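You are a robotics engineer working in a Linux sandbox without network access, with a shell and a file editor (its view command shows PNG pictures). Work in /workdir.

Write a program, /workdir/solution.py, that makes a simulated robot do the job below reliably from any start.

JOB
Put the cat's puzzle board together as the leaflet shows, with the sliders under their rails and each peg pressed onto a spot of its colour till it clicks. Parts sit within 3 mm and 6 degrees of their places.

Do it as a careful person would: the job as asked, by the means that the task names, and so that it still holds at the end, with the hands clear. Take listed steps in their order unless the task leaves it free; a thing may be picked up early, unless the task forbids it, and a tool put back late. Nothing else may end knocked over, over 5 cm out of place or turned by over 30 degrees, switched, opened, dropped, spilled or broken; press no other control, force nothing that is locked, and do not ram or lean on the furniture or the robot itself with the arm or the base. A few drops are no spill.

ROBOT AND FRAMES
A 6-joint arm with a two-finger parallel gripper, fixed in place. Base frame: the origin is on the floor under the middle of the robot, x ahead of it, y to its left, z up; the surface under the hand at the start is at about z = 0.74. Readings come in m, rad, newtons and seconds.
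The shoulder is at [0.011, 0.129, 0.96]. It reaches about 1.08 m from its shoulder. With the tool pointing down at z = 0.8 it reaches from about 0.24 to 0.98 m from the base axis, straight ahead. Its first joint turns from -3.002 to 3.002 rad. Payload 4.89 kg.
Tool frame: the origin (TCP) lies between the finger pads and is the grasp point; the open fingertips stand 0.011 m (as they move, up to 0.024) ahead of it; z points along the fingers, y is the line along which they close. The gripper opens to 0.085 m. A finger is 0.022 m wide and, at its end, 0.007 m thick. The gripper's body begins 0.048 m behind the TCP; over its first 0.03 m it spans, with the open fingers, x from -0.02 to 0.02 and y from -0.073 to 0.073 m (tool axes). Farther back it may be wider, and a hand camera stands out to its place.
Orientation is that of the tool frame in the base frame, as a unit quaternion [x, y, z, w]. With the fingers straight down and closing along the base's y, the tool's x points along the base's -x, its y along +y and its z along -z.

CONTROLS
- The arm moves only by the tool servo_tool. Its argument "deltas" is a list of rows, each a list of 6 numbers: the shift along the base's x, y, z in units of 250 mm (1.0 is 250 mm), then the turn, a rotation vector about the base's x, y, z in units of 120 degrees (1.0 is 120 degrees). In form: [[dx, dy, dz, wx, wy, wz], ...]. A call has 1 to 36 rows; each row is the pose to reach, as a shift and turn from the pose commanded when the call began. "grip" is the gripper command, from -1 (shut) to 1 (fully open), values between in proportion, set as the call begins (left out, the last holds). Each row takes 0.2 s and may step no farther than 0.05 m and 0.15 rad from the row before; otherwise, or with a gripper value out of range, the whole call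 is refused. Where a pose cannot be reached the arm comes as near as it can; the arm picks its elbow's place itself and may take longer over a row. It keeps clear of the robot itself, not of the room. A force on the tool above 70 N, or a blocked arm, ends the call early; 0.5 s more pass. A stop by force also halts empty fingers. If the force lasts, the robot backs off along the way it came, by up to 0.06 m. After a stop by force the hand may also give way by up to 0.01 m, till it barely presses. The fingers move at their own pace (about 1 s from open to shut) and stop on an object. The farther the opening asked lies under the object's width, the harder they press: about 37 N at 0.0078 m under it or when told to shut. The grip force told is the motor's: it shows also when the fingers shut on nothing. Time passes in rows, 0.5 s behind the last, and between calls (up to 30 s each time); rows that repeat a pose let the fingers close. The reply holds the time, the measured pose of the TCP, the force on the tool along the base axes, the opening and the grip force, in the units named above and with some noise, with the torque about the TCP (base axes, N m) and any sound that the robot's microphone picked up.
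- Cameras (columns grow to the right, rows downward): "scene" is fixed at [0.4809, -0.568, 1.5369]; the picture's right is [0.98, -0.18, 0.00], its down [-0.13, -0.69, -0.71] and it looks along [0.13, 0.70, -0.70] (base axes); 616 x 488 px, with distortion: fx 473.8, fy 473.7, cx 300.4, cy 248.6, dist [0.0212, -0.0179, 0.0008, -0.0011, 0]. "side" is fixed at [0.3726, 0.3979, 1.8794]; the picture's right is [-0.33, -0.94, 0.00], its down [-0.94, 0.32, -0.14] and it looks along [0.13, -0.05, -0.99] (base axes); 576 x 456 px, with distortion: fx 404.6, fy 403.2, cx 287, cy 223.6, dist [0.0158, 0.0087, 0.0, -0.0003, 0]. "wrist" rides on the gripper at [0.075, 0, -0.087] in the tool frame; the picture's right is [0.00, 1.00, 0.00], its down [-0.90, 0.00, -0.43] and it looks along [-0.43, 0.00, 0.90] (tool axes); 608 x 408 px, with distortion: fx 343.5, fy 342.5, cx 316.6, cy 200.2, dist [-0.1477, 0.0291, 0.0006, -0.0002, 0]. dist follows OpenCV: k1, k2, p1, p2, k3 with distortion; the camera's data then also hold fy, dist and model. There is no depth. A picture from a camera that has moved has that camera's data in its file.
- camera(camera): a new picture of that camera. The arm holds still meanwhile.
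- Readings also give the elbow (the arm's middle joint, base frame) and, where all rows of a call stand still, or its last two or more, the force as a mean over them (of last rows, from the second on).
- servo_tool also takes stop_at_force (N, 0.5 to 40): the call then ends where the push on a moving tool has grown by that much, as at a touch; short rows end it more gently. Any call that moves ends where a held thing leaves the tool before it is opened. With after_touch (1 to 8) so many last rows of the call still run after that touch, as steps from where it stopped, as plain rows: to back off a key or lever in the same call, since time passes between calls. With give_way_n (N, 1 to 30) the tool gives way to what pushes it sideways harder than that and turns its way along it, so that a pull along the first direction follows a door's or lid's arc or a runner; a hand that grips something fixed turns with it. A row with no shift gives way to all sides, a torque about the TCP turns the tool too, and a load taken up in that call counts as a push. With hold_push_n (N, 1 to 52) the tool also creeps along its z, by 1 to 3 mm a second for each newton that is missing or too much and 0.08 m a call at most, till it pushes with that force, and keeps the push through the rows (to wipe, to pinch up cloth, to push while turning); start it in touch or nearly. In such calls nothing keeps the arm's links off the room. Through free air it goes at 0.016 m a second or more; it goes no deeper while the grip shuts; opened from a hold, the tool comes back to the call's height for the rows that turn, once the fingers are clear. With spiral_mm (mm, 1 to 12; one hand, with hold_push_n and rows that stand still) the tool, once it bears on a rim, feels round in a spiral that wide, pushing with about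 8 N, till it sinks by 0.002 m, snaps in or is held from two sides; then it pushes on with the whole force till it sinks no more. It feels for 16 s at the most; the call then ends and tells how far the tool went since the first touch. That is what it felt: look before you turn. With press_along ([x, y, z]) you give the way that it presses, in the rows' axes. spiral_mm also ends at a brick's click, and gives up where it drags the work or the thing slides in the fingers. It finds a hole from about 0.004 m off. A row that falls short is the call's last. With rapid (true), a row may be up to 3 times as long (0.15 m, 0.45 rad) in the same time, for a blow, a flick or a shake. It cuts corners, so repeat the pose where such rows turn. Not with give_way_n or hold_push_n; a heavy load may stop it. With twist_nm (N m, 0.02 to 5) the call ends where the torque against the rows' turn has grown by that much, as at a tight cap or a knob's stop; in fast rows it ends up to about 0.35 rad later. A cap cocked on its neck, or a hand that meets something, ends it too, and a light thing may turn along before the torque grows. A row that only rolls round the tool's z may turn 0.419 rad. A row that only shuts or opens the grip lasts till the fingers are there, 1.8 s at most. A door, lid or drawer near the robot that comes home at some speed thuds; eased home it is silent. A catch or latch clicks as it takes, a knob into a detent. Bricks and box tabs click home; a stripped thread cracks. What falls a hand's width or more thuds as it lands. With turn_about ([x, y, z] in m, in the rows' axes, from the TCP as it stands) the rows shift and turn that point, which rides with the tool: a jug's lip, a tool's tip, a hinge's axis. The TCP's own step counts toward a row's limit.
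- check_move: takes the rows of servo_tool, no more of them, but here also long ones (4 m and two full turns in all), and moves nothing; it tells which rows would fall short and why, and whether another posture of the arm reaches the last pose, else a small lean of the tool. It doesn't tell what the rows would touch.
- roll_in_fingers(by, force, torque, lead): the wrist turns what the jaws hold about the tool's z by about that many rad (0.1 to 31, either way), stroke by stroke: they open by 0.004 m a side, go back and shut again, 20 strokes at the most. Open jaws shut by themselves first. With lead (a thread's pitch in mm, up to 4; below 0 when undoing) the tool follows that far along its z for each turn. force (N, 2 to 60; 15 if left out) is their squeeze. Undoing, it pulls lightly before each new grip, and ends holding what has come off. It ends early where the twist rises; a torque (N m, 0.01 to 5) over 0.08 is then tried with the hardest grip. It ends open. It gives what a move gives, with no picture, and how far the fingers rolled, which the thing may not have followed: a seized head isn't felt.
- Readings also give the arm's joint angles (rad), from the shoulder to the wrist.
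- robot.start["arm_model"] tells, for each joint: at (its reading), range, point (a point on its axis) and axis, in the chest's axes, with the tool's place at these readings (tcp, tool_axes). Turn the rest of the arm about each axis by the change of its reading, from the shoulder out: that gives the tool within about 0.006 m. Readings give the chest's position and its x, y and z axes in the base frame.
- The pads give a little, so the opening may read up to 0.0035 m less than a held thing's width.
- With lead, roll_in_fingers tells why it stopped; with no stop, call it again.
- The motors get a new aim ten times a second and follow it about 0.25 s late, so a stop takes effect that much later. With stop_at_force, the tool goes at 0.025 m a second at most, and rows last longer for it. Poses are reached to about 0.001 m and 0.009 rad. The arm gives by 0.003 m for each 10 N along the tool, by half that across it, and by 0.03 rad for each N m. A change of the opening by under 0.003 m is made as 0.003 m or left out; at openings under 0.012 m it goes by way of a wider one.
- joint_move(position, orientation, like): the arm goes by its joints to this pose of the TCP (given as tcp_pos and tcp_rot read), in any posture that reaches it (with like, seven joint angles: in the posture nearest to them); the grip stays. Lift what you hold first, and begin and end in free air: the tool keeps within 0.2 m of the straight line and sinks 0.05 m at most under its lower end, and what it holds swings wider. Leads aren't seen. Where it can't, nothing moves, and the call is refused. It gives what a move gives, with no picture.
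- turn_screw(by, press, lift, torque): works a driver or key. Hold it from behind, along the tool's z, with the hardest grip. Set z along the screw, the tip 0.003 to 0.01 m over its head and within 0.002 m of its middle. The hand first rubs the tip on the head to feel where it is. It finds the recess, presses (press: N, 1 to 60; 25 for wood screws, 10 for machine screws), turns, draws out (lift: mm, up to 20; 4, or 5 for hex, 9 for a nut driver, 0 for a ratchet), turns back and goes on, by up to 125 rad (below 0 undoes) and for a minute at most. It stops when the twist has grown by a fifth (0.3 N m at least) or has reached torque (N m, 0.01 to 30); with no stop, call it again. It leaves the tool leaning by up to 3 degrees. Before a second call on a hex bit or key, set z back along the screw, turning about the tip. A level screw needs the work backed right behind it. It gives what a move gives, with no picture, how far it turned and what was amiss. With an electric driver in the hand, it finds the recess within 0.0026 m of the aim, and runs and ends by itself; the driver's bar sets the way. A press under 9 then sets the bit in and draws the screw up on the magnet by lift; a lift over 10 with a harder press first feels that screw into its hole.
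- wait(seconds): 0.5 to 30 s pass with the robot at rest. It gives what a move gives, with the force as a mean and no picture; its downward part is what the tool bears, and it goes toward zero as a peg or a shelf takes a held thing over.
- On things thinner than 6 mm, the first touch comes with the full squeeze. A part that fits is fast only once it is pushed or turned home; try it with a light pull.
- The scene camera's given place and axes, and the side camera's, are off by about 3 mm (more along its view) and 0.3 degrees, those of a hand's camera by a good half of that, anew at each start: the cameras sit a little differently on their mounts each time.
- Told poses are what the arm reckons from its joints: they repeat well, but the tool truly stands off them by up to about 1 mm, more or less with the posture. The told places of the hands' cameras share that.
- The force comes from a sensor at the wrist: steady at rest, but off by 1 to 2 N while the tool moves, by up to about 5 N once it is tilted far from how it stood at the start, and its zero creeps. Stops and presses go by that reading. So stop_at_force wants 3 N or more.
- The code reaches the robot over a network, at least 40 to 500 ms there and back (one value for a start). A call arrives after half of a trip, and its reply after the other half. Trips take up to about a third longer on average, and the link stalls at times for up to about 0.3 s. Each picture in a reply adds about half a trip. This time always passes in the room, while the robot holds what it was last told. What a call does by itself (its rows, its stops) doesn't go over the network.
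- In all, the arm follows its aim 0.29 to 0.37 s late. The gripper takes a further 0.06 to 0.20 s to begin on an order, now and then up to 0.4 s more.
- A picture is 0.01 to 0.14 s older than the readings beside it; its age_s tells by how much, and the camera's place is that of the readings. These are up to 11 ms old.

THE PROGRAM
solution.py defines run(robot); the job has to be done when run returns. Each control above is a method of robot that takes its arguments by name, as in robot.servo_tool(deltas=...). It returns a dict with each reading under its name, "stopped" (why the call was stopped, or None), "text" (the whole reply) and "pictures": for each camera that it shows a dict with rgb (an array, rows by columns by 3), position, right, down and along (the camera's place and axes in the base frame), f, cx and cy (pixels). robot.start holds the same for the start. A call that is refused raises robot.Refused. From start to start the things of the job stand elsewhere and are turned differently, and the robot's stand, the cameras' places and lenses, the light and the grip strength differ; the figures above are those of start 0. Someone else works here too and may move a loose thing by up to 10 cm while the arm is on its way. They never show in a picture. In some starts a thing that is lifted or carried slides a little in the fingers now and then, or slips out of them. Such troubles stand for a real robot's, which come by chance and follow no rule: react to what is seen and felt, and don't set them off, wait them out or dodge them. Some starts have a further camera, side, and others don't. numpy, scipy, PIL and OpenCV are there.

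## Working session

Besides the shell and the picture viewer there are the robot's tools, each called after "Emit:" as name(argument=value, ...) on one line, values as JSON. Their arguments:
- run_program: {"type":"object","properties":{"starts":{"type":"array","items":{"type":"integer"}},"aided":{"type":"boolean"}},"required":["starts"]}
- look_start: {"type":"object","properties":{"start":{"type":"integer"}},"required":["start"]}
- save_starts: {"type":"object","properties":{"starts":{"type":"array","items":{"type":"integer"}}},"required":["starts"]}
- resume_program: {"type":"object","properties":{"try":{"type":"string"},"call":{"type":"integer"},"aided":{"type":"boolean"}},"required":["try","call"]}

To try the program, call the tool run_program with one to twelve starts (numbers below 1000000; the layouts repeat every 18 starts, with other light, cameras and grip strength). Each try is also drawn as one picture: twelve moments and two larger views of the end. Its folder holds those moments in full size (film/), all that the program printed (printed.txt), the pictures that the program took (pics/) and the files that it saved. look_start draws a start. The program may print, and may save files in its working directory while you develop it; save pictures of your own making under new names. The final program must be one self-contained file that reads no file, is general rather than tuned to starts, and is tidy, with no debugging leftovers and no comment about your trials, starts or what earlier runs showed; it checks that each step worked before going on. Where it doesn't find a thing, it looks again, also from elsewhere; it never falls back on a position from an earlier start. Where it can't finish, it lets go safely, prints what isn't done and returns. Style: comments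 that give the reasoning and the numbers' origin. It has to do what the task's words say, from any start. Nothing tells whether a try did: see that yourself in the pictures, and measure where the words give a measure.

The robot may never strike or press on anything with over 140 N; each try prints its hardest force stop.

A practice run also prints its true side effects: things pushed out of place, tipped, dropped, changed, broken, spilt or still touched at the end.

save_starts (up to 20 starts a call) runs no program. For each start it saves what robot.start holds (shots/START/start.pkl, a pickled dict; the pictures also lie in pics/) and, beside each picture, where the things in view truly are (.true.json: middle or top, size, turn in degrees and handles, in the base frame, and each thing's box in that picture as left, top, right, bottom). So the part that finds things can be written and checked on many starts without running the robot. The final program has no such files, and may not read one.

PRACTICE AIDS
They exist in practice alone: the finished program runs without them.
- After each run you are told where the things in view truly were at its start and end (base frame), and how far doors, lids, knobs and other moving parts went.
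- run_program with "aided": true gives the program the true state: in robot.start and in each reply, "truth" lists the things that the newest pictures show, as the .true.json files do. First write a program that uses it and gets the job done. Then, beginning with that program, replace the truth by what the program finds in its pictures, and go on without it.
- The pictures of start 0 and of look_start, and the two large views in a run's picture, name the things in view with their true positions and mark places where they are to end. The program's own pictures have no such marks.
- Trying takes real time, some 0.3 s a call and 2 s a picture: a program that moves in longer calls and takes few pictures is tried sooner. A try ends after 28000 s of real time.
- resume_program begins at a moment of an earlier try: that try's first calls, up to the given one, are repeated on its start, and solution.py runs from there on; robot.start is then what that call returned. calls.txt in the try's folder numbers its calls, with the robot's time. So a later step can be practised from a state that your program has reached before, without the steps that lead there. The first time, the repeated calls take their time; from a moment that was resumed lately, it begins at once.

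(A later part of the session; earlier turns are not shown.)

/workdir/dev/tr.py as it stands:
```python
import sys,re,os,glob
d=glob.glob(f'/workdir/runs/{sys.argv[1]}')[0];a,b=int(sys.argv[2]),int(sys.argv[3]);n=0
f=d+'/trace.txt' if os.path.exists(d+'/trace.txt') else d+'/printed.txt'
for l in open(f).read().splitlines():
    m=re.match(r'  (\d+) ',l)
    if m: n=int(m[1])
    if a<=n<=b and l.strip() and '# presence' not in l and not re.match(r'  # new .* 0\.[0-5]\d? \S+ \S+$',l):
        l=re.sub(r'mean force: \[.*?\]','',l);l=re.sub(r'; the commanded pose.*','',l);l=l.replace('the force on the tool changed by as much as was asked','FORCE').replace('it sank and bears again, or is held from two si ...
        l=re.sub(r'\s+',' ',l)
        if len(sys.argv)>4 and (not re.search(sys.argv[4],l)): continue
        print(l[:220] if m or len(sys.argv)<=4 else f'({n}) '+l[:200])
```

Emit:
resume_program(try="runs/045_start300", call=102, aided=true)

```text
start 300: the program ran to its end; ended at 375 s after 56 calls; force stops 0; side effects: none; picture: runs/047_start300/film.png
truly, at the start (base frame, m): puzzle board middle [0.761, -0.063, 0.758], turned -95.0 degrees; red slider middle [0.843, -0.514, 0.753], turned 121.0 degrees; yellow slider middle [0.576, -0.025, 0.753], turned 60.0 degrees; blue slider middle [0.725, -0.534, 0.753], turned -93.0 degrees; stop pin middle [0.929, 0.024, 0.761], turned 139.0 degrees; notched upright middle [0.752, 0.313, 0.782], turned 24.0 degrees; notched upright middle [0.641, 0.264, 0.782], turned -173.0 degrees; notched upright middle [0.594, 0.375, 0.782], turned -173.0 degrees; green treat drum middle [0.699, 0.164, 0.759], turned -89.0 degrees; purple treat drum middle [0.96, 0.298, 0.759], turned 82.0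 degrees; treat cup middle [0.77, 0.231, 0.758], turned -24.0 degrees; cup cover middle [0.689, -0.305, 0.755], turned -28.0 degrees; treat cup middle [0.941, 0.172, 0.758], turned -28.0 degrees; cup cover middle [0.595, -0.419, 0.755], turned 136.0 degrees; tall orange peg middle [0.999, -0.062, 0.75], turned 102.0 degrees; short teal peg middle [0.928, -0.124, 0.75], turned 0.0 degrees
truly, at the end (base frame, m): puzzle board middle [0.76, -0.063, 0.758], turned -95.0 degrees; red slider middle [0.706, 0.046, 0.777], turned 86.0 degrees; yellow slider middle [0.701, -0.006, 0.777], turned 85.0 degrees; blue slider middle [0.697, -0.056, 0.777], turned -95.0 degrees; stop pin middle [0.692, -0.105, 0.768], turned 134.0 degrees; notched upright middle [0.752, 0.313, 0.782], turned 24.0 degrees; notched upright middle [0.641, 0.264, 0.782], turned -173.0 degrees; notched upright middle [0.594, 0.375, 0.782], turned -173.0 degrees; green treat drum middle [0.699, 0.164, 0.759], turned -89.0 degrees; purple treat drum middle [0.96, 0.298, 0.759], turned 82.0 degrees; treat cup middle [0.77, 0.231, 0.758], turned -24.0 degrees; cup cover middle [0.689, -0.305, 0.755], turned -28.0 degrees; treat cup middle [0.941, 0.172, 0.758], turned -28.0 degrees; cup cover middle [0.595, -0.419, 0.755], turned 136.0 degrees; tall orange peg middle [0.999, -0.062, 0.75], turned 102.0 degrees; short teal peg middle [0.928, -0.124, 0.75], turned 0.0 degrees
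The puzzle is put together.
```

Emit:
resume_program(try="runs/045_start116", call=390, aided=true)

```text
start 116: the program ran to its end; ended at 1249 s after 202 calls; force stops 0; side effects: none; picture: runs/048_start116/film.png
truly, at the start (base frame, m): puzzle board middle [0.849, 0.036, 0.758], turned -94.0 degrees; red slider middle [0.752, -0.304, 0.753], turned -113.0 degrees; yellow slider middle [0.587, -0.381, 0.753], turned 120.0 degrees; blue slider middle [0.669, -0.35, 0.753], turned 165.0 degrees; stop pin middle [0.614, -0.081, 0.761], turned -91.0 degrees; notched upright middle [0.678, 0.2, 0.782], turned 61.0 degrees; notched upright middle [0.959, 0.456, 0.782], turned -8.0 degrees; notched upright middle [0.903, 0.325, 0.782], turned 50.0 degrees; green treat drum middle [0.685, 0.451, 0.759], turned 60.0 degrees; purple treat drum middle [0.878, 0.417, 0.759], turned 83.0 degrees; treat cup middle [0.57, 0.162, 0.758], turned -167.0 degrees; cup cover middle [0.832, -0.238, 0.755], turned 57.0 degrees; treat cup middle [0.768, 0.348, 0.758], turned -167.0 degrees; cup cover middle [1.026, -0.228, 0.755], turned -155.0 degrees; tall orange peg middle [0.678, -0.107, 0.75], turned -156.0 degrees; short teal peg middle [0.747, -0.184, 0.75], turned -54.0 degrees
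truly, at the end (base frame, m): puzzle board middle [0.849, 0.036, 0.758], turned -95.0 degrees; red slider middle [0.793, 0.145, 0.777], turned -95.0 degrees; yellow slider middle [0.789, 0.094, 0.777], turned 86.0 degrees; blue slider middle [0.785, 0.044, 0.777], turned -94.0 degrees; stop pin middle [0.781, -0.007, 0.768], turned -81.0 degrees; notched upright middle [0.678, 0.2, 0.782], turned 61.0 degrees; notched upright middle [0.959, 0.456, 0.782], turned -8.0 degrees; notched upright middle [0.903, 0.325, 0.782], turned 50.0 degrees; green treat drum middle [0.685, 0.451, 0.759], turned 60.0 degrees; purple treat drum middle [0.878, 0.417, 0.759], turned 83.0 degrees; treat cup middle [0.57, 0.162, 0.758], turned -167.0 degrees; cup cover middle [0.832, -0.238, 0.755], turned 57.0 degrees; treat cup middle [0.768, 0.348, 0.758], turned -167.0 degrees; cup cover middle [1.026, -0.228, 0.755], turned -155.0 degrees; tall orange peg middle [0.862, 0.171, 0.793], turned 26.0 degrees; short teal peg middle [0.859, 0.134, 0.781], turned 56.0 degrees
The puzzle is put together.
```

Emit:
resume_program(try="runs/045_start114", call=543, aided=true)

```text
start 114: the program ran to its end; ended at 1097 s after 59 calls; force stops 0; side effects: none; picture: runs/049_start114/film.png
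truly, at the start (base frame, m): puzzle board middle [0.74, 0.05, 0.758], turned -90.0 degrees; red slider middle [0.594, -0.448, 0.753], turned -37.0 degrees; yellow slider middle [0.565, -0.152, 0.753], turned 79.0 degrees; blue slider middle [0.699, -0.392, 0.753], turned -145.0 degrees; stop pin middle [0.664, -0.152, 0.761], turned 146.0 degrees; notched upright middle [0.595, 0.131, 0.782], turned -63.0 degrees; notched upright middle [0.584, 0.372, 0.782], turned 79.0 degrees; notched upright middle [0.675, 0.463, 0.782], turned 68.0 degrees; green treat drum middle [0.762, 0.511, 0.759], turned -89.0 degrees; purple treat drum middle [0.559, -0.011, 0.759], turned 35.0 degrees; treat cup middle [0.566, 0.262, 0.758], turned -167.0 degrees; cup cover middle [0.619, -0.31, 0.755], turned -30.0 degrees; treat cup middle [0.697, 0.3, 0.758], turned -20.0 degrees; cup cover middle [1.045, -0.236, 0.755], turned 149.0 degrees; tall orange peg middle [0.748, -0.278, 0.75], turned -4.0 degrees; short teal peg middle [0.523, -0.218, 0.75], turned 95.0 degrees
truly, at the end (base frame, m): puzzle board middle [0.74, 0.051, 0.758], turned -89.0 degrees; red slider middle [0.675, 0.155, 0.777], turned -89.0 degrees; yellow slider middle [0.676, 0.104, 0.777], turned 91.0 degrees; blue slider middle [0.676, 0.053, 0.777], turned -89.0 degrees; stop pin middle [0.676, 0.003, 0.768], turned 161.0 degrees; notched upright middle [0.802, 0.18, 0.789], turned -89.0 degrees; notched upright middle [0.804, 0.098, 0.789], turned 91.0 degrees; notched upright middle [0.804, 0.016, 0.789], turned 90.0 degrees; green treat drum middle [0.762, 0.511, 0.759], turned -89.0 degrees; purple treat drum middle [0.559, -0.011, 0.759], turned 35.0 degrees; treat cup middle [0.566, 0.262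, 0.758], turned -167.0 degrees; cup cover middle [0.619, -0.31, 0.755], turned -30.0 degrees; treat cup middle [0.697, 0.3, 0.758], turned -20.0 degrees; cup cover middle [1.045, -0.236, 0.755], turned 149.0 degrees; tall orange peg middle [0.742, 0.038, 0.793], turned 124.0 degrees; short teal peg middle [0.742, 0.076, 0.782], turned -100.0 degrees
The puzzle is put together.
```

Emit:
resume_program(try="runs/045_start115", call=684, aided=true)

```text
start 115: the program ran to its end; ended at 1377 s after 73 calls; force stops 0; side effects: none; picture: runs/050_start115/film.png
truly, at the start (base frame, m): puzzle board middle [0.853, 0.006, 0.758], turned -89.0 degrees; red slider middle [0.648, -0.333, 0.753], turned 13.0 degrees; yellow slider middle [0.647, -0.246, 0.753], turned -139.0 degrees; blue slider middle [0.731, -0.268, 0.753], turned 162.0 degrees; stop pin middle [0.691, 0.042, 0.761], turned -69.0 degrees; notched upright middle [0.821, 0.351, 0.782], turned 165.0 degrees; notched upright middle [0.79, 0.477, 0.782], turned -129.0 degrees; notched upright middle [0.941, 0.374, 0.782], turned -50.0 degrees; green treat drum middle [0.742, 0.24, 0.759], turned -74.0 degrees; purple treat drum middle [0.962, 0.284, 0.759], turned -87.0 degrees; treat cup middle [0.657, 0.331, 0.758], turned -144.0 degrees; cup cover middle [0.825, -0.235, 0.755], turned 33.0 degrees; treat cup middle [0.706, 0.435, 0.758], turned -88.0 degrees; cup cover middle [0.691, -0.108, 0.755], turned -46.0 degrees; tall orange peg middle [0.943, -0.304, 0.75], turned 4.0 degrees; short teal peg middle [0.743, -0.343, 0.75], turned 117.0 degrees
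truly, at the end (base frame, m): puzzle board middle [0.853, 0.006, 0.758], turned -89.0 degrees; red slider middle [0.786, 0.11, 0.777], turned 91.0 degrees; yellow slider middle [0.788, 0.058, 0.777], turned -89.0 degrees; blue slider middle [0.788, 0.007, 0.777], turned 91.0 degrees; stop pin middle [0.79, -0.043, 0.768], turned -68.0 degrees; notched upright middle [0.914, 0.135, 0.789], turned 91.0 degrees; notched upright middle [0.79, 0.477, 0.782], turned -129.0 degrees; notched upright middle [0.916, 0.054, 0.789], turned 91.0 degrees; green treat drum middle [0.742, 0.24, 0.759], turned -74.0 degrees; purple treat drum middle [0.962, 0.284, 0.759], turned -87.0 degrees; treat cup middle [0.657, 0.331, 0.758], turned -144.0 degrees; cup cover middle [0.825, -0.235, 0.755], turned 33.0 degrees; treat cup middle [0.706, 0.435, 0.758], turned -88.0 degrees; cup cover middle [0.691, -0.108, 0.755], turned -46.0 degrees; tall orange peg middle [0.853, 0.067, 0.793], turned 120.0 degrees; short teal peg middle [0.854, 0.03, 0.781], turned -44.0 degrees
The puzzle is put together.
```

```bash
cd /workdir/dev; for r in 046_start113 048_start116 050_start115; do echo "## $r"; python tr.py $r 0 999 '# (new .* (0\.[6-9]|1\.0)\d* \S+ 1.0|gone|held)|==|Setback|snap' | cut -c1-140; done
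```

```text
## 046_start113
(13)  # new teal peg at [810. 62. 760.6] tilt 101 0.86 0.87 1.0
(13) == teal peg t=341.7 call 13 cost 0.0 w 20 tilt 0>0 last False at [810. 62. 761.]
(26) Setback: the teal peg has slipped out
(39) == teal peg t=388.6 call 39 cost 6.1 w 22 tilt 30>30 last False at [1033. -298. 753.]
(54) == teal peg t=415.4 call 54 cost 3.5 w 22 tilt 50>50 last False at [746. -54. 753.]
(70) == teal peg t=444.2 call 70 cost 0.3 w 22 tilt 0>0 last True at [758. -66. 740.]
(82)  # held d=[-0.1 -0.1 -0.3] r=[-0. -0.1 0. ] 0.95 0.1 -0.06 0.3
(83)  KEYS [stopped, text, time, tcp_pos, tcp_rot, ft_force, wrist_torque, opening, finger_force, joint angles, elbow, "joints allow a turn 
 84 t=466.7 rows 11 {saf: 18} p=[829.2 194.7 795.6] F=[-0.6, -0.9, 1.0] o=21.8/35.3 heard: snap | row 11: FORCE
## 048_start116
(13)  # new orange peg at [829.7 70.5 775.8] tilt 94 0.64 0.98 1.0
(13) == orange peg t=833.6 call 13 cost 0.3 w 19 tilt 0>0 last False at [830. 70. 776.]
(20) Setback: the jaws didnt get the orange peg
(34) == orange peg t=880.6 call 34 cost 0.3 w 20 tilt 0>0 last False at [829. 71. 776.]
(42) Setback: the jaws didnt get the orange peg
(56) == orange peg t=930.1 call 56 cost 0.3 w 19 tilt 0>0 last False at [828. 71. 776.]
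(63) Setback: the jaws didnt get the orange peg
(77) == orange peg t=976.9 call 77 cost 0.3 w 19 tilt 0>0 last False at [828. 71. 776.]
(85) Setback: the jaws didnt get the orange peg
(99) == orange peg t=1025.7 call 99 cost 0.4 w 21 tilt 20>20 last False at [828. 71. 776.]
(107) Setback: the jaws didnt get the orange peg
(121) == orange peg t=1075.3 call 121 cost 0.3 w 19 tilt 0>0 last False at [831. 72. 776.]
(129) Setback: the jaws didnt get the orange peg
(142) == orange peg t=1122.8 call 142 cost 0.6 w 19 tilt 40>40 last False at [830. 72. 776.]
(156) == orange peg t=1160.5 call 156 cost 3.0 w 22 tilt 44>50 last False at [629. 90. 752.]
(171) == orange peg t=1189.8 call 171 cost 0.1 w 21 tilt 0>0 last True at [658. 90. 740.]
(183)  # held d=[ 0.1 -0.1 0.3] r=[ 0. -0. -0.] 0.75 -0.17 -0.03 -0.26
(184)  KEYS [stopped, text, time, tcp_pos, tcp_rot, ft_force, wrist_torque, opening, finger_force, joint angles, elbow, "joints allow a turn
 185 t=1218.1 rows 11 {saf: 18} p=[855.1 97.4 804.2] F=[0.4, -0.4, -8.2] o=20.7/50.6 heard: snap | row 11: FORCE
## 050_start115
(13) == upright t=1253.1 call 13 cost 6.9 w 44 tilt 17>40 last False at [892. 125. 835.]
(28) == upright t=1290.1 call 28 cost 3.4 w 44 tilt 40>50 last False at [ 736. -260. 747.]
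(43) == upright t=1319.2 call 43 cost 0.0 w 14 tilt 0>0 last True at [ 706. -230. 740.]
```

```bash
cd /workdir/dev; ls; wc -l src/*.py; cat build.sh; ls ../runs | tail -20
```

```text
_all.py
before_tidy.py
bench.pkl
bench.py
bench_make.py
board.pkl
build.sh
c1.py
c2.out
c2.py
c3.py
c4.py
c5.py
c6.py
c7.py
c8.py
c9.out
c9.py
colours.py
d1.py
d2.py
d3.py
d4.py
d5.py
d6.py
d7.py
debug.py
e20.py
e21.py
e22.py
e23.py
e24.py
e30.py
e31.py
e32.py
e33.py
e40.py
e41.py
e42.py
e43.py
e44.py
e50.py
e51.py
e52.py
e53.py
ed.py
ends.py
final_021.py
final_034.py
fitboard.py
geo.py
h1.py
harness_cup.py
harness_drop.py
harness_drop2.py
harness_look.py
held.py
hues.pkl
keep4006
keep77777
lib.py
ls_truth.py
m1.py
m2.py
m3.py
meas.py
mk_resume.py
moved.py
pix.pkl
pix.py
rect.py
rep.py
shapes_fit.py
shw.py
solution_010.py
src
src_007
src_008
src_009
src_010
src_015
src_020
src_021
src_022
src_034
src_041
src_045
t0.py
t021.txt
t034.txt
t1.py
t10.py
t11.py
t12.py
t13.py
t14.py
t15.py
t16.py
t17.py
t18.py
t19.py
t2.py
t20.py
t21.py
t22.py
t3.py
t30.py
t31.py
t32.py
t33.py
t4.py
t40.py
t41.py
t42.py
t43.py
t44.py
t45.py
t46.py
t47.out
t47.py
t48.py
t49.py
t5.py
t50.py
t6.py
t7.py
t8.py
t9.py
tidy1.py
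tr.py
v
world10.pkl
world12.pkl
world13.pkl
world14.pkl
world16.pkl
world17.pkl
world2.pkl
world4.pkl
world5.pkl
world6.pkl
world7.pkl
world9.pkl
x1.py
x2.py
x3.py
x4.py
xlib.py
    91 src/a_geometry.py
   280 src/b_shapes.py
   344 src/c_vision.py
   449 src/d_world.py
   207 src/e_arm.py
   253 src/f_plan.py
   449 src/g_job.py
  2073 total
#!/bin/sh
cd /workdir/dev
if [ "$1" = final ]; then cat src/*.py | grep -v '^ *note(' > ../solution.py; else cat src/*.py debug.py > ../solution.py; fi
python -c "import ast;ast.parse(open('/workdir/solution.py').read())" && wc -l ../solution.py
041_start108
041_start109
042_start107
043_start109
044_start106
045_start110
045_start111
045_start112
045_start113
045_start114
045_start115
045_start116
045_start117
045_start300
045_start302
046_start113
047_start300
048_start116
049_start114
050_start115
```

```bash
cd /workdir/dev; cat src/g_job.py
```

```text
# ---------------------------------------------------------------- the job

DOWN = np.diag([-1.0, 1, -1])  # fingers straight down, camera on the robot's side
OVERHEAD = TABLE + 0.34  # the tool's height for surveys: above the leaflet and anything else on a table
OVER_PARTS = 0.1  # the empty hand travels this high, so it clears even an upright that someone has moved
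# Shifts in the board's frame at which a part is tried again. Under a firm push a peg's mouth finds its stud
# from about 1 mm off, and a drum has 1.2 mm of play at each end between its uprights.
PEG_HOPS = [heading(angle * DEG) * radius * MM
            for radius, first in ((1.3, 0), (2.4, 30)) for angle in range(first, 360, 60)]
DRUM_HOPS = [EX * shift * MM for shift in (1.5, -1.5, 3, -3)]
ROUNDS = 25  # moves and second looks allowed for each place; without setbacks it takes one to three


class Job:
    def __init__(self, robot):
        self.robot, self.arm, self.world, self.camera = robot, Arm(robot), World(), Camera()
        self.hold = None  # the held part's pose in the tool frame
        self.empty = 0  # at a smaller opening than this the jaws have lost it
        self.doubt = None  # where something has gone wrong and needs a second look
        self.looks = 0  # second looks so far
        self.trying = None  # the tool's pose for the grip or the release that is under way

    # ------------------------------------------------------------ looking

    def cloud(self):
        """Points on all that moves with the tool; empty jaws open fully on the way, to clear the camera's view."""
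        held = self.world.held
        if held:
            return np.vstack([hand_cloud(self.arm.opening), apply(self.hold, held.kind.skin[::3])])
        return hand_cloud(self.arm.opening, OPEN)

    def picture_from(self, goal, relief):
        """Travels to a pose, or to as near above it as there is room for, and takes a picture."""
        arm, held, cloud = self.arm, self.world.held, self.cloud()
        # A part is carried low and at 0.1 m/s, so that it doesn't get far if it slips out.
        options = {"gap": held.kind.hover + 2 * MM, "step": 0.021} if held else {"opening": OPEN, "floor": OVER_PARTS}
        arm.travel(arm.lifted(arm.reachable(goal), relief, cloud, 15 * MM), relief, cloud, pause=1, **options)
        return self.picture()

    def picture(self):
        arm = self.arm
        view = View(self.robot.camera(camera="wrist")["pictures"]["wrist"], self.camera, arm.opening)
        arm.pose = pose(arm.pose[:3, 3], view.tool[:3, :3])
        arm.aim = turned(arm.aim, 0.3 * turn_between(arm.aim, arm.pose), arm.aim[:3, 3])
        if self.world.held:
            self.world.held.pose = view.tool @ self.hold
            view.fingers |= view.paint(self.world.held.pieces, grow=3)
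        return view

    def overview(self, middle):
        """Six pictures from overhead that cover the table round a point."""
        self.arm.rise(max(OVERHEAD - self.arm.pose[2, 3], 0))
        side, nothing = np.sign(self.arm.pose[1, 3] - middle[1]) or 1, Relief(World())
        return [self.picture_from(pose((middle[0] + dx, middle[1] + side * dy, OVERHEAD), DOWN), nothing)
                for dx, dy in ((-0.17, 0.33), (-0.17, 0), (-0.17, -0.33), (0.03, -0.33), (0.03, 0), (0.03, 0.33))]

    def look_round(self, point, distance=0.32, rolls=(-85, 0, 85)):
        """Pictures of a point from several sides: the camera swings round as the tool rolls."""
        relief = Relief(self.world)
        goals = [pose(point - axes @ (LENS + distance * LENS_AXES[:, 2]), axes)
                 for axes in (turn(EZ * roll * DEG) @ DOWN for roll in rolls)]
        last_joint = self.arm.linkage.solve(np.array([self.arm.aim, goals[0], goals[-1]]))[0][:, 5]
        order = 1 if abs(last_joint[1] - last_joint[0]) < abs(last_joint[2] - last_joint[0]) else -1
        return [self.picture_from(goal, relief) for goal in goals[::order]]

    def survey(self):
        """Finds the board, the table and the parts, and calibrates the hand camera on the board."""
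        fixed = [View(picture, Camera()) for name, picture in self.robot.start["pictures"].items() if name != "wrist"]
        guess = find_board(fixed) if fixed else None
        middles = [np.array([0.75, y]) for y in (0, 0.4, -0.4)]  # three sweeps cover all that the arm reaches
        for middle in middles if guess is None else [guess[:3, 3]] + middles:
            self.camera.mount = np.eye(4)
            world = self.world = World()
            views = self.overview(middle)
            world.board = find_board(views)
            if world.board is None:
                continue
            self.camera.learn_light(views, world.board)
            world.map_table(views)
            close = self.look_round(world.board[:3, 3])
            rough = fit_board(world.board, close, [], reaches=(12, 8, 5))[0]
            world.board = calibrate(self.camera, rough, views + close)
            note("survey", "", world.board, fit_board(world.board, close, [])[1], self.camera.glare, *self.camera.mount[:3, 3] / MM)
            if fit_board(world.board, close, [])[1] > 0.7:
                world.find_leaflet(views)  # more exactly, now that the camera is calibrated
                world.search(views + close)
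                return
        raise Trouble("the board is nowhere to be seen")

    def look_again(self):
        """After a setback: looks at the board, frees the hand, looks round where it happened and, for what
        is still missing, further afield. Each time the camera stands a little differently."""
        arm, world = self.arm, self.world
        self.looks += 1
        swing = np.sin(2.4 * self.looks)  # steps by the golden angle never repeat
        rolls = np.array([-85, 0, 85]) + 25 * swing
        if world.held and arm.opening < self.empty:
            world.parts.remove(world.held)
            world.held = None
        if world.held:
            self.draw_off_board()
        arm.rise(np.clip(TABLE + 0.2 - arm.pose[2, 3], 0, 0.1))
        try:
            views = self.look_round(world.board[:3, 3], rolls=rolls)
            world.review_board(views)
        except Trouble:
            views = self.overview(world.board[:3, 3])
            world.review_board(views)
        if world.held:
            self.put_aside()
            views = []
        views += self.look_round(np.r_[self.doubt[:2], TABLE], rolls=rolls)
        world.update(views)
        if world.on_board(self.doubt):
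            world.review_board(views)
        if world.missing():
            views = self.overview(world.board[:3, 3] + (0.05 * swing, 0.15 * swing, 0))
            world.find_leaflet(views)
            world.update(views)
        self.doubt = None

    # ------------------------------------------------------------ taking and setting down

    def pick(self, part, move):
        """Takes a last look at the part, feels down round it and checks by the opening that the jaws have it."""
        arm, world = self.arm, self.world
        part.pose = move.start
        tool = part.pose @ move.grip
        world.update([self.picture_from(shifted(tool, -BACK * tool[:3, 2]), Relief(world))])
        if part not in world.parts or np.linalg.norm(part.pose[:3, 3] - move.start[:3, 3]) > 8 * MM:
            raise Trouble(f"the {part.kind.name} is no longer where it was")
        note("pick", part.kind.name, part.pose @ move.grip, tool)
        tool, opening = part.pose @ move.grip, min(move.width + move.play, OPEN)
        if Relief(world, without=[part]).headroom(apply(tool, hand_cloud(opening)), Relief.TIGHT) < -MM:
            raise Trouble(f"something is in the way of the {part.kind.name}")
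        arm.set_jaws(opening)
        relief, cloud = Relief(world), hand_cloud(opening)
        arm.travel(arm.lifted(shifted(tool, EZ * 5 * MM), relief, cloud, 6 * MM), relief, cloud, gap=6 * MM)
        if arm.feel(tool, force=7) and arm.pose[2, 3] > tool[2, 3] + 2.5 * MM:
            raise Trouble(f"the fingers met something on the way to the {part.kind.name}")
        # About half of the full squeeze spares the cup's thin wall, and keeps a peg held by its ends from shooting out.
        asked = move.width - 5 * MM if on_ends(move.grip[:3, 1]) else move.width - 4 * MM if part.kind is CUP else 0
        self.empty = max(asked + MM, 0.6 * move.width - 3 * MM)
        arm.set_jaws(asked)
        if not self.empty < arm.opening < move.width + 3 * MM:
            arm.set_jaws(opening)
            raise Trouble(f"the jaws didn't get the {part.kind.name}")
        world.held, self.hold = part, inverse(arm.pose) @ part.pose
        self.hold[1, 3] = inverse(move.grip)[1, 3]  # the jaws draw the part into their middle

    def draw_off_board(self):
        """Over the board, lifts the held part the first bit by feel: were it fast, the board would come with it."""
        arm, world, part = self.arm, self.world, self.world.held
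        part.pose = arm.pose @ self.hold
        if world.on_board(part.middle) and arm.is_fast():
            studs = [place for place in world.open_places() if part.kind in PEGS and place.kind is part.kind and
                     np.linalg.norm((world.board @ place.pose - part.pose)[:3, 3]) < 12 * MM]
            self.let_go()
            # A peg that holds fast and is right down on a stud of its colour has snapped on, heard or not.
            if studs and self.press(part, studs[0]):
                world.fill(studs[0], part)
            else:  # it may have slid in the jaws, so only new pictures can tell where it is
                world.parts.remove(part)
            raise Trouble(f"the {part.kind.name} is fast to the board")

    def carry(self, T):
        """Brings the held part over pose T and looks at what is below; returns that view."""
        arm, world, part = self.arm, self.world, self.world.held
        view = self.picture_from(shifted(T @ inverse(self.hold), EZ * part.kind.hover), Relief(world))
        if arm.opening < self.empty:
            raise Trouble(f"the {part.kind.name} has slipped out")
        if world.on_board(T[:3, 3]):
            world.track_board([view])
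        world.update([view])
        return view

    def let_go(self, place=None):
        """Opens the jaws and rises; the part stays where they held it, or in a place."""
        arm, world, part = self.arm, self.world, self.world.held
        part.pose, world.held = arm.pose @ self.hold, None
        if place:
            world.fill(place, part)
        arm.set_jaws(min(arm.opening + PLAY + 2 * MM, OPEN))
        arm.rise(25 * MM)

    def set_down(self, T):
        arm, part = self.arm, self.world.held
        self.carry(T)
        if Relief(self.world).headroom(apply(T, part.kind.skin), Relief.TIGHT) < -2 * MM:
            raise Trouble("the free spot has been taken")
        # However the part may have shifted in the jaws, it or the fingers touch the table before they open.
        tool = T @ inverse(self.hold)
        room = apply(tool, hand_cloud(arm.opening))[:, 2].min() - TABLE
        arm.feel(shifted(tool, -EZ * (room + 4 * MM)), force=5)
        note("down", "", arm.pose, tool)
        self.let_go()
        part.pose = T
        if part.kind.squat and T[2, 2] > 0.7:
            part.pose = part.kind.lying(turn(swing_to(T[:3, 2], EZ)) @ T[:3, :3], np.r_[part.middle[:2], TABLE])
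        elif not part.kind.is_flat(T):  # only new pictures can tell how it has settled
            self.world.parts.remove(part)
            self.doubt = part.middle

    def put_aside(self):
        """Sets the held part down, so that it can be looked at and taken afresh."""
        part = self.world.held
        move = Planner(self.arm.linkage, self.world, part).move_aside(inverse(self.hold), self.arm.opening)
        if move is None:
            raise Trouble(f"there is no room to set the {part.kind.name} down")
        self.set_down(move.end)

    # ------------------------------------------------------------ putting in

    def tool_for(self, seat, offset):
        """The tool's pose that has the held part this far from its seat, both given in the board's frame."""
        return self.world.board @ shifted(seat, offset) @ inverse(self.hold)

    def slide_in(self, place, seat):
        """A slider comes down before the track's open end and goes along under the rails."""
        arm, world, part = self.arm, self.world, self.world.held
        if not world.in_track(part):
            self.carry(world.board @ shifted(seat, place.way))
            if not arm.feel(self.tool_for(seat, place.way - EZ * 5 * MM), force=4):
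                raise Trouble("the slider doesn't come down on the board")
        # It bears on the board now, which tells how it really sits in the jaws.
        offset = apply(inverse(world.board), (arm.pose @ self.hold)[:3, 3]) - seat[:3, 3]
        note("touch", offset / MM)
        self.hold = inverse(arm.pose) @ shifted(arm.pose @ self.hold, -EZ * offset[2])
        # It goes in half way up the 1.5 mm of play that it has under the rails.
        float_ = EZ * 0.7 * MM
        arm.follow([self.tool_for(seat, offset * EX + float_)])
        goal = self.tool_for(seat, float_)
        arm.feel(goal, force=6)
        note("slid", "", arm.pose, goal)
        self.let_go(place if np.linalg.norm(arm.pose[:3, 3] - goal[:3, 3]) < 2.5 * MM else None)

    def line_up(self, place, seat):
        """Brings the held part over its place; returns its seat, as the last look has it.

        Pegs and drums have to be true to a millimetre. Seen in one picture with what they go on, the
        errors of the camera and the arm cancel.
        """
        world, part = self.world, self.world.held
        view = self.carry(world.board @ shifted(seat, place.way))
        self.arm.clicked = False
        if part.kind in DRUMS:
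            upright = min((other for other in world.parts if other.kind is UPRIGHT and other.place),
                          key=lambda other: np.linalg.norm(other.middle - view.eye[:3, 3]))
            spread = [3 * MM, 3 * MM, 0, 0, 0, 0]
            T, agreement = fit_part(UPRIGHT, upright.pose, [view], world.solids(without=upright), spread)
            note("upright", "", T, upright.pose, agreement)
            if agreement > 0.5:
                seat = shifted(seat, (T - upright.pose)[:3, 3] @ world.board[:3, :3])
        if part.kind in PEGS + DRUMS:
            T, agreement = fit_held(part.kind, part.pose, view)
            shift = apply(T, part.kind.middle) - part.middle
            note("held", "", T, part.pose, agreement, *shift @ view.tool[:3, :3] / MM)
            if agreement < 0.55 or np.linalg.norm(shift) > 3 * MM:
                raise Trouble(f"the {part.kind.name} has shifted in the jaws")
            self.hold = shifted(self.hold, shift @ view.tool[:3, :3])
        self.arm.move(self.tool_for(seat, place.way + EZ * part.kind.hover))
        return seat

    def height(self, seat):
        """How far the held part is above its seat."""
        return self.arm.pose[2, 3] - self.tool_for(seat, 0 * EZ)[2, 3]

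    def lower(self, seat, shift=0 * EZ, force=5):
        """Lowers the held part over its seat till it bears on something."""
        if not self.arm.feel(self.tool_for(seat, shift - EZ * (8 * MM + force * GIVE)), force=force):
            raise Trouble(f"the {self.world.held.kind.name} meets nothing at its place")
        note("touch", "", self.arm.pose, self.tool_for(seat, 0 * EZ))

    def hop_in(self, seat, hops, height, force):
        """Lowers the held part, here and then at each of the hops, till it gets below a height over its seat.
        Dragging it round in a spiral would swing it in the jaws."""
        arm, hops = self.arm, list(hops)
        self.lower(seat, force=force)
        while self.height(seat) > height and not arm.clicked:
            if not hops:
                raise Trouble(f"the {self.world.held.kind.name} doesn't find its way in")
            hop, up = hops.pop(0), EZ * 5 * MM
            arm.follow([shifted(arm.aim, up), self.tool_for(seat, hop + EZ * self.height(seat) + up)])
            self.lower(seat, hop, force)

    def hang_in(self, place, seat):
        """A drum goes down between two uprights till its axle lies in their notches."""
        self.hop_in(self.line_up(place, seat), DRUM_HOPS, 3 * MM, force=5)
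        self.let_go(place)

    def sink_in(self, place, seat):
        """The pin, an upright, a cup or a cover goes into its hole."""
        arm, seat = self.arm, self.line_up(place, seat)
        self.lower(seat)
        first, depth = self.height(seat), place.way[2]
        if first > 2.5 * MM:
            # It stands on the rim, or it has slid down in the jaws and is in already.
            arm.push(10, spiral_mm=3)
            last = self.height(seat)
            note("pushed", round(last / MM, 1))
            if arm.opening < self.empty:
                raise Trouble(f"the {place.kind.name} has slipped out")
            sunk = last < max(depth - 8 * MM, 3 * MM) or first - last > 0.6 * depth
            if not (sunk or (last < place.kind.slide and arm.is_caught())):
                raise Trouble(f"the {place.kind.name} doesn't find its way in")
        self.let_go(place)

    def snap_on(self, place, seat):
        """A peg stands 9.5 mm high on top of its stud, and 6 mm high once its mouth is over it."""
        arm, peg, seat = self.arm, self.world.held, self.line_up(place, seat)
        self.hop_in(seat, PEG_HOPS, 8 * MM, force=18)
        if self.height(seat) < 1.5 * MM and not arm.clicked:
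            raise Trouble(f"the {peg.kind.name} is down without a click")
        # Aiming 12 mm too deep makes some 30 N; beyond that the peg only slides in the jaws.
        arm.feel(shifted(arm.aim, -EZ * (self.height(seat) + 12 * MM)), force=40)
        note("pressed", arm.clicked, arm.pose, self.tool_for(seat, 0 * EZ))
        self.let_go()
        if not arm.clicked:
            self.press(peg, place)
        if arm.clicked:  # a peg that was pressed aslant may only snap as the push comes off
            self.world.fill(place, peg)

    def press(self, peg, place):
        """Presses on a peg's head with the shut fingers, which can't slide down it as the open ones do.
        Tells whether the head is then as low as that of a seated peg."""
        arm, axes = self.arm, self.arm.aim[:3, :3]
        peg.pose = self.world.board @ place.pose
        tool = pose(apply(peg.pose, EZ * peg.kind.height) - axes[:, 2] * tip_lead(0), axes)
        arm.move(shifted(tool, EZ * 25 * MM))
        arm.set_jaws(0)
        arm.feel(shifted(tool, -EZ * 5 * MM), force=6)
        note("head", "", arm.pose, tool)
        if arm.pose[2, 3] > tool[2, 3] - 2 * MM:  # any lower, and there is no peg under them
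            arm.push(52)  # the most that the robot holds; a push fit may take 45 N
        note("head pressed", arm.clicked, arm.pose, tool)
        down = abs(arm.pose[2, 3] - tool[2, 3]) < 2 * MM
        arm.rise(25 * MM)
        return down

    # ------------------------------------------------------------ the steps in their order

    def choose(self, place):
        """The part to take next and its move. If others box it in, one of those has to go first."""
        world, linkage = self.world, self.arm.linkage
        loose = [part for part in world.parts if not part.place]
        wanted = [part for part in loose if part.kind is place.kind]
        wanted.sort(key=lambda part: np.linalg.norm(part.middle - self.arm.pose[:3, 3]))
        fallen = [part for part in wanted if world.on_board(part.middle)]  # in the way there, so they go first
        for group in fallen, [part for part in wanted if part not in fallen]:
            for part in group:
                move = Planner(linkage, world, part).first_move(place)
                if move:
                    return part, move
            for part in group:
                ends = np.array([part.middle, (world.board @ place.pose)[:3, 3]])
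                gaps = {other: np.linalg.norm(other.middle - ends, axis=1).min()
                        for other in loose if other is not part and not world.in_track(other)}
                others = sorted((other for other in gaps if gaps[other] < 0.15), key=gaps.get)
                # The nearest few whose absence opens a route; the last of them is certainly in the way.
                count = next((n for n in range(1, len(others) + 1)
                              if Planner(linkage, world, part, without=others[:n]).first_move(place)), 0)
                for other in others[:count][::-1]:
                    move = Planner(linkage, world, other).clearing_move()
                    if move:
                        return other, move
            for part, play in product(group, (PLAY, LEAST_PLAY)):
                move = None if world.in_track(part) else Planner(linkage, world, part, play).makeshift_move()
                if move:
                    return part, move
        for part in wanted:  # perhaps it was seen wrongly; it is sought afresh
            world.parts.remove(part)
        raise Trouble(f"no {place.kind.name} can be " + ("got at" if wanted else "found"))

    def advance(self, place):
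        """Makes one move towards filling a place."""
        world = self.world
        part, move = self.choose(place)
        note("move", part.kind.name, move)
        kind, seat = part.kind, inverse(world.board) @ move.end
        put_in = (self.slide_in if kind in SLIDERS else self.snap_on if kind in PEGS else
                  self.hang_in if kind in DRUMS else self.sink_in)
        self.trying = move.start @ move.grip
        self.pick(part, move)
        if not world.in_track(part):
            self.draw_off_board()
        self.trying = move.end @ move.grip
        if not move.last:
            self.set_down(move.end)
            return
        put_in(place, seat)
        views = self.look_round(part.middle, 0.19, (-50, 50))
        world.track_board(views)
        if part.place:
            world.check_seat(part, views)
        if not part.place:
            raise Trouble(f"the {part.kind.name} doesn't sit in its place")

    def work(self):
        """Fills the places in their order, and checks the whole board once more at the end."""
        self.survey()
        world, rounds = self.world, Counter()
        if world.missing():
            self.doubt = world.board[:3, 3]
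        while True:
            place = next(iter(world.open_places()), None)
            rounds[place] += 1
            self.trying = None
            if rounds[place] > ROUNDS:
                raise Trouble("too many setbacks")
            try:
                if self.doubt is not None:
                    self.look_again()
                elif place:
                    self.advance(place)
                else:
                    world.review_board(self.look_round(world.board[:3, 3], 0.3))
                    if not world.open_places():
                        return
                    self.doubt = world.board[:3, 3]
            except Trouble as why:
                print("Setback:", why)
                self.doubt = self.arm.pose[:3, 3]
                world.failed += [] if self.trying is None else [self.trying]

    def leave(self):
        """Ends with the jaws empty and the hand well above everything."""
        arm, world = self.arm, self.world
        try:
            if world.held:
                self.draw_off_board()
                self.put_aside()
        except Trouble:
            if world.held:
                arm.feel(shifted(arm.aim, EZ * (TABLE - arm.aim[2, 3])), force=5)
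                arm.set_jaws(min(arm.opening + PLAY, OPEN))
        arm.rise(max(OVERHEAD - arm.pose[2, 3], 0))


def run(robot):
    job = Job(robot)
    for stage in job.work, job.leave:
        try:
            stage()
        except Trouble as why:
            print("Stopped:", why)
    left = [place.kind.name for place in job.world.open_places()]
    print("Not put in: " + ", ".join(left) if left else "The puzzle is put together.")
```

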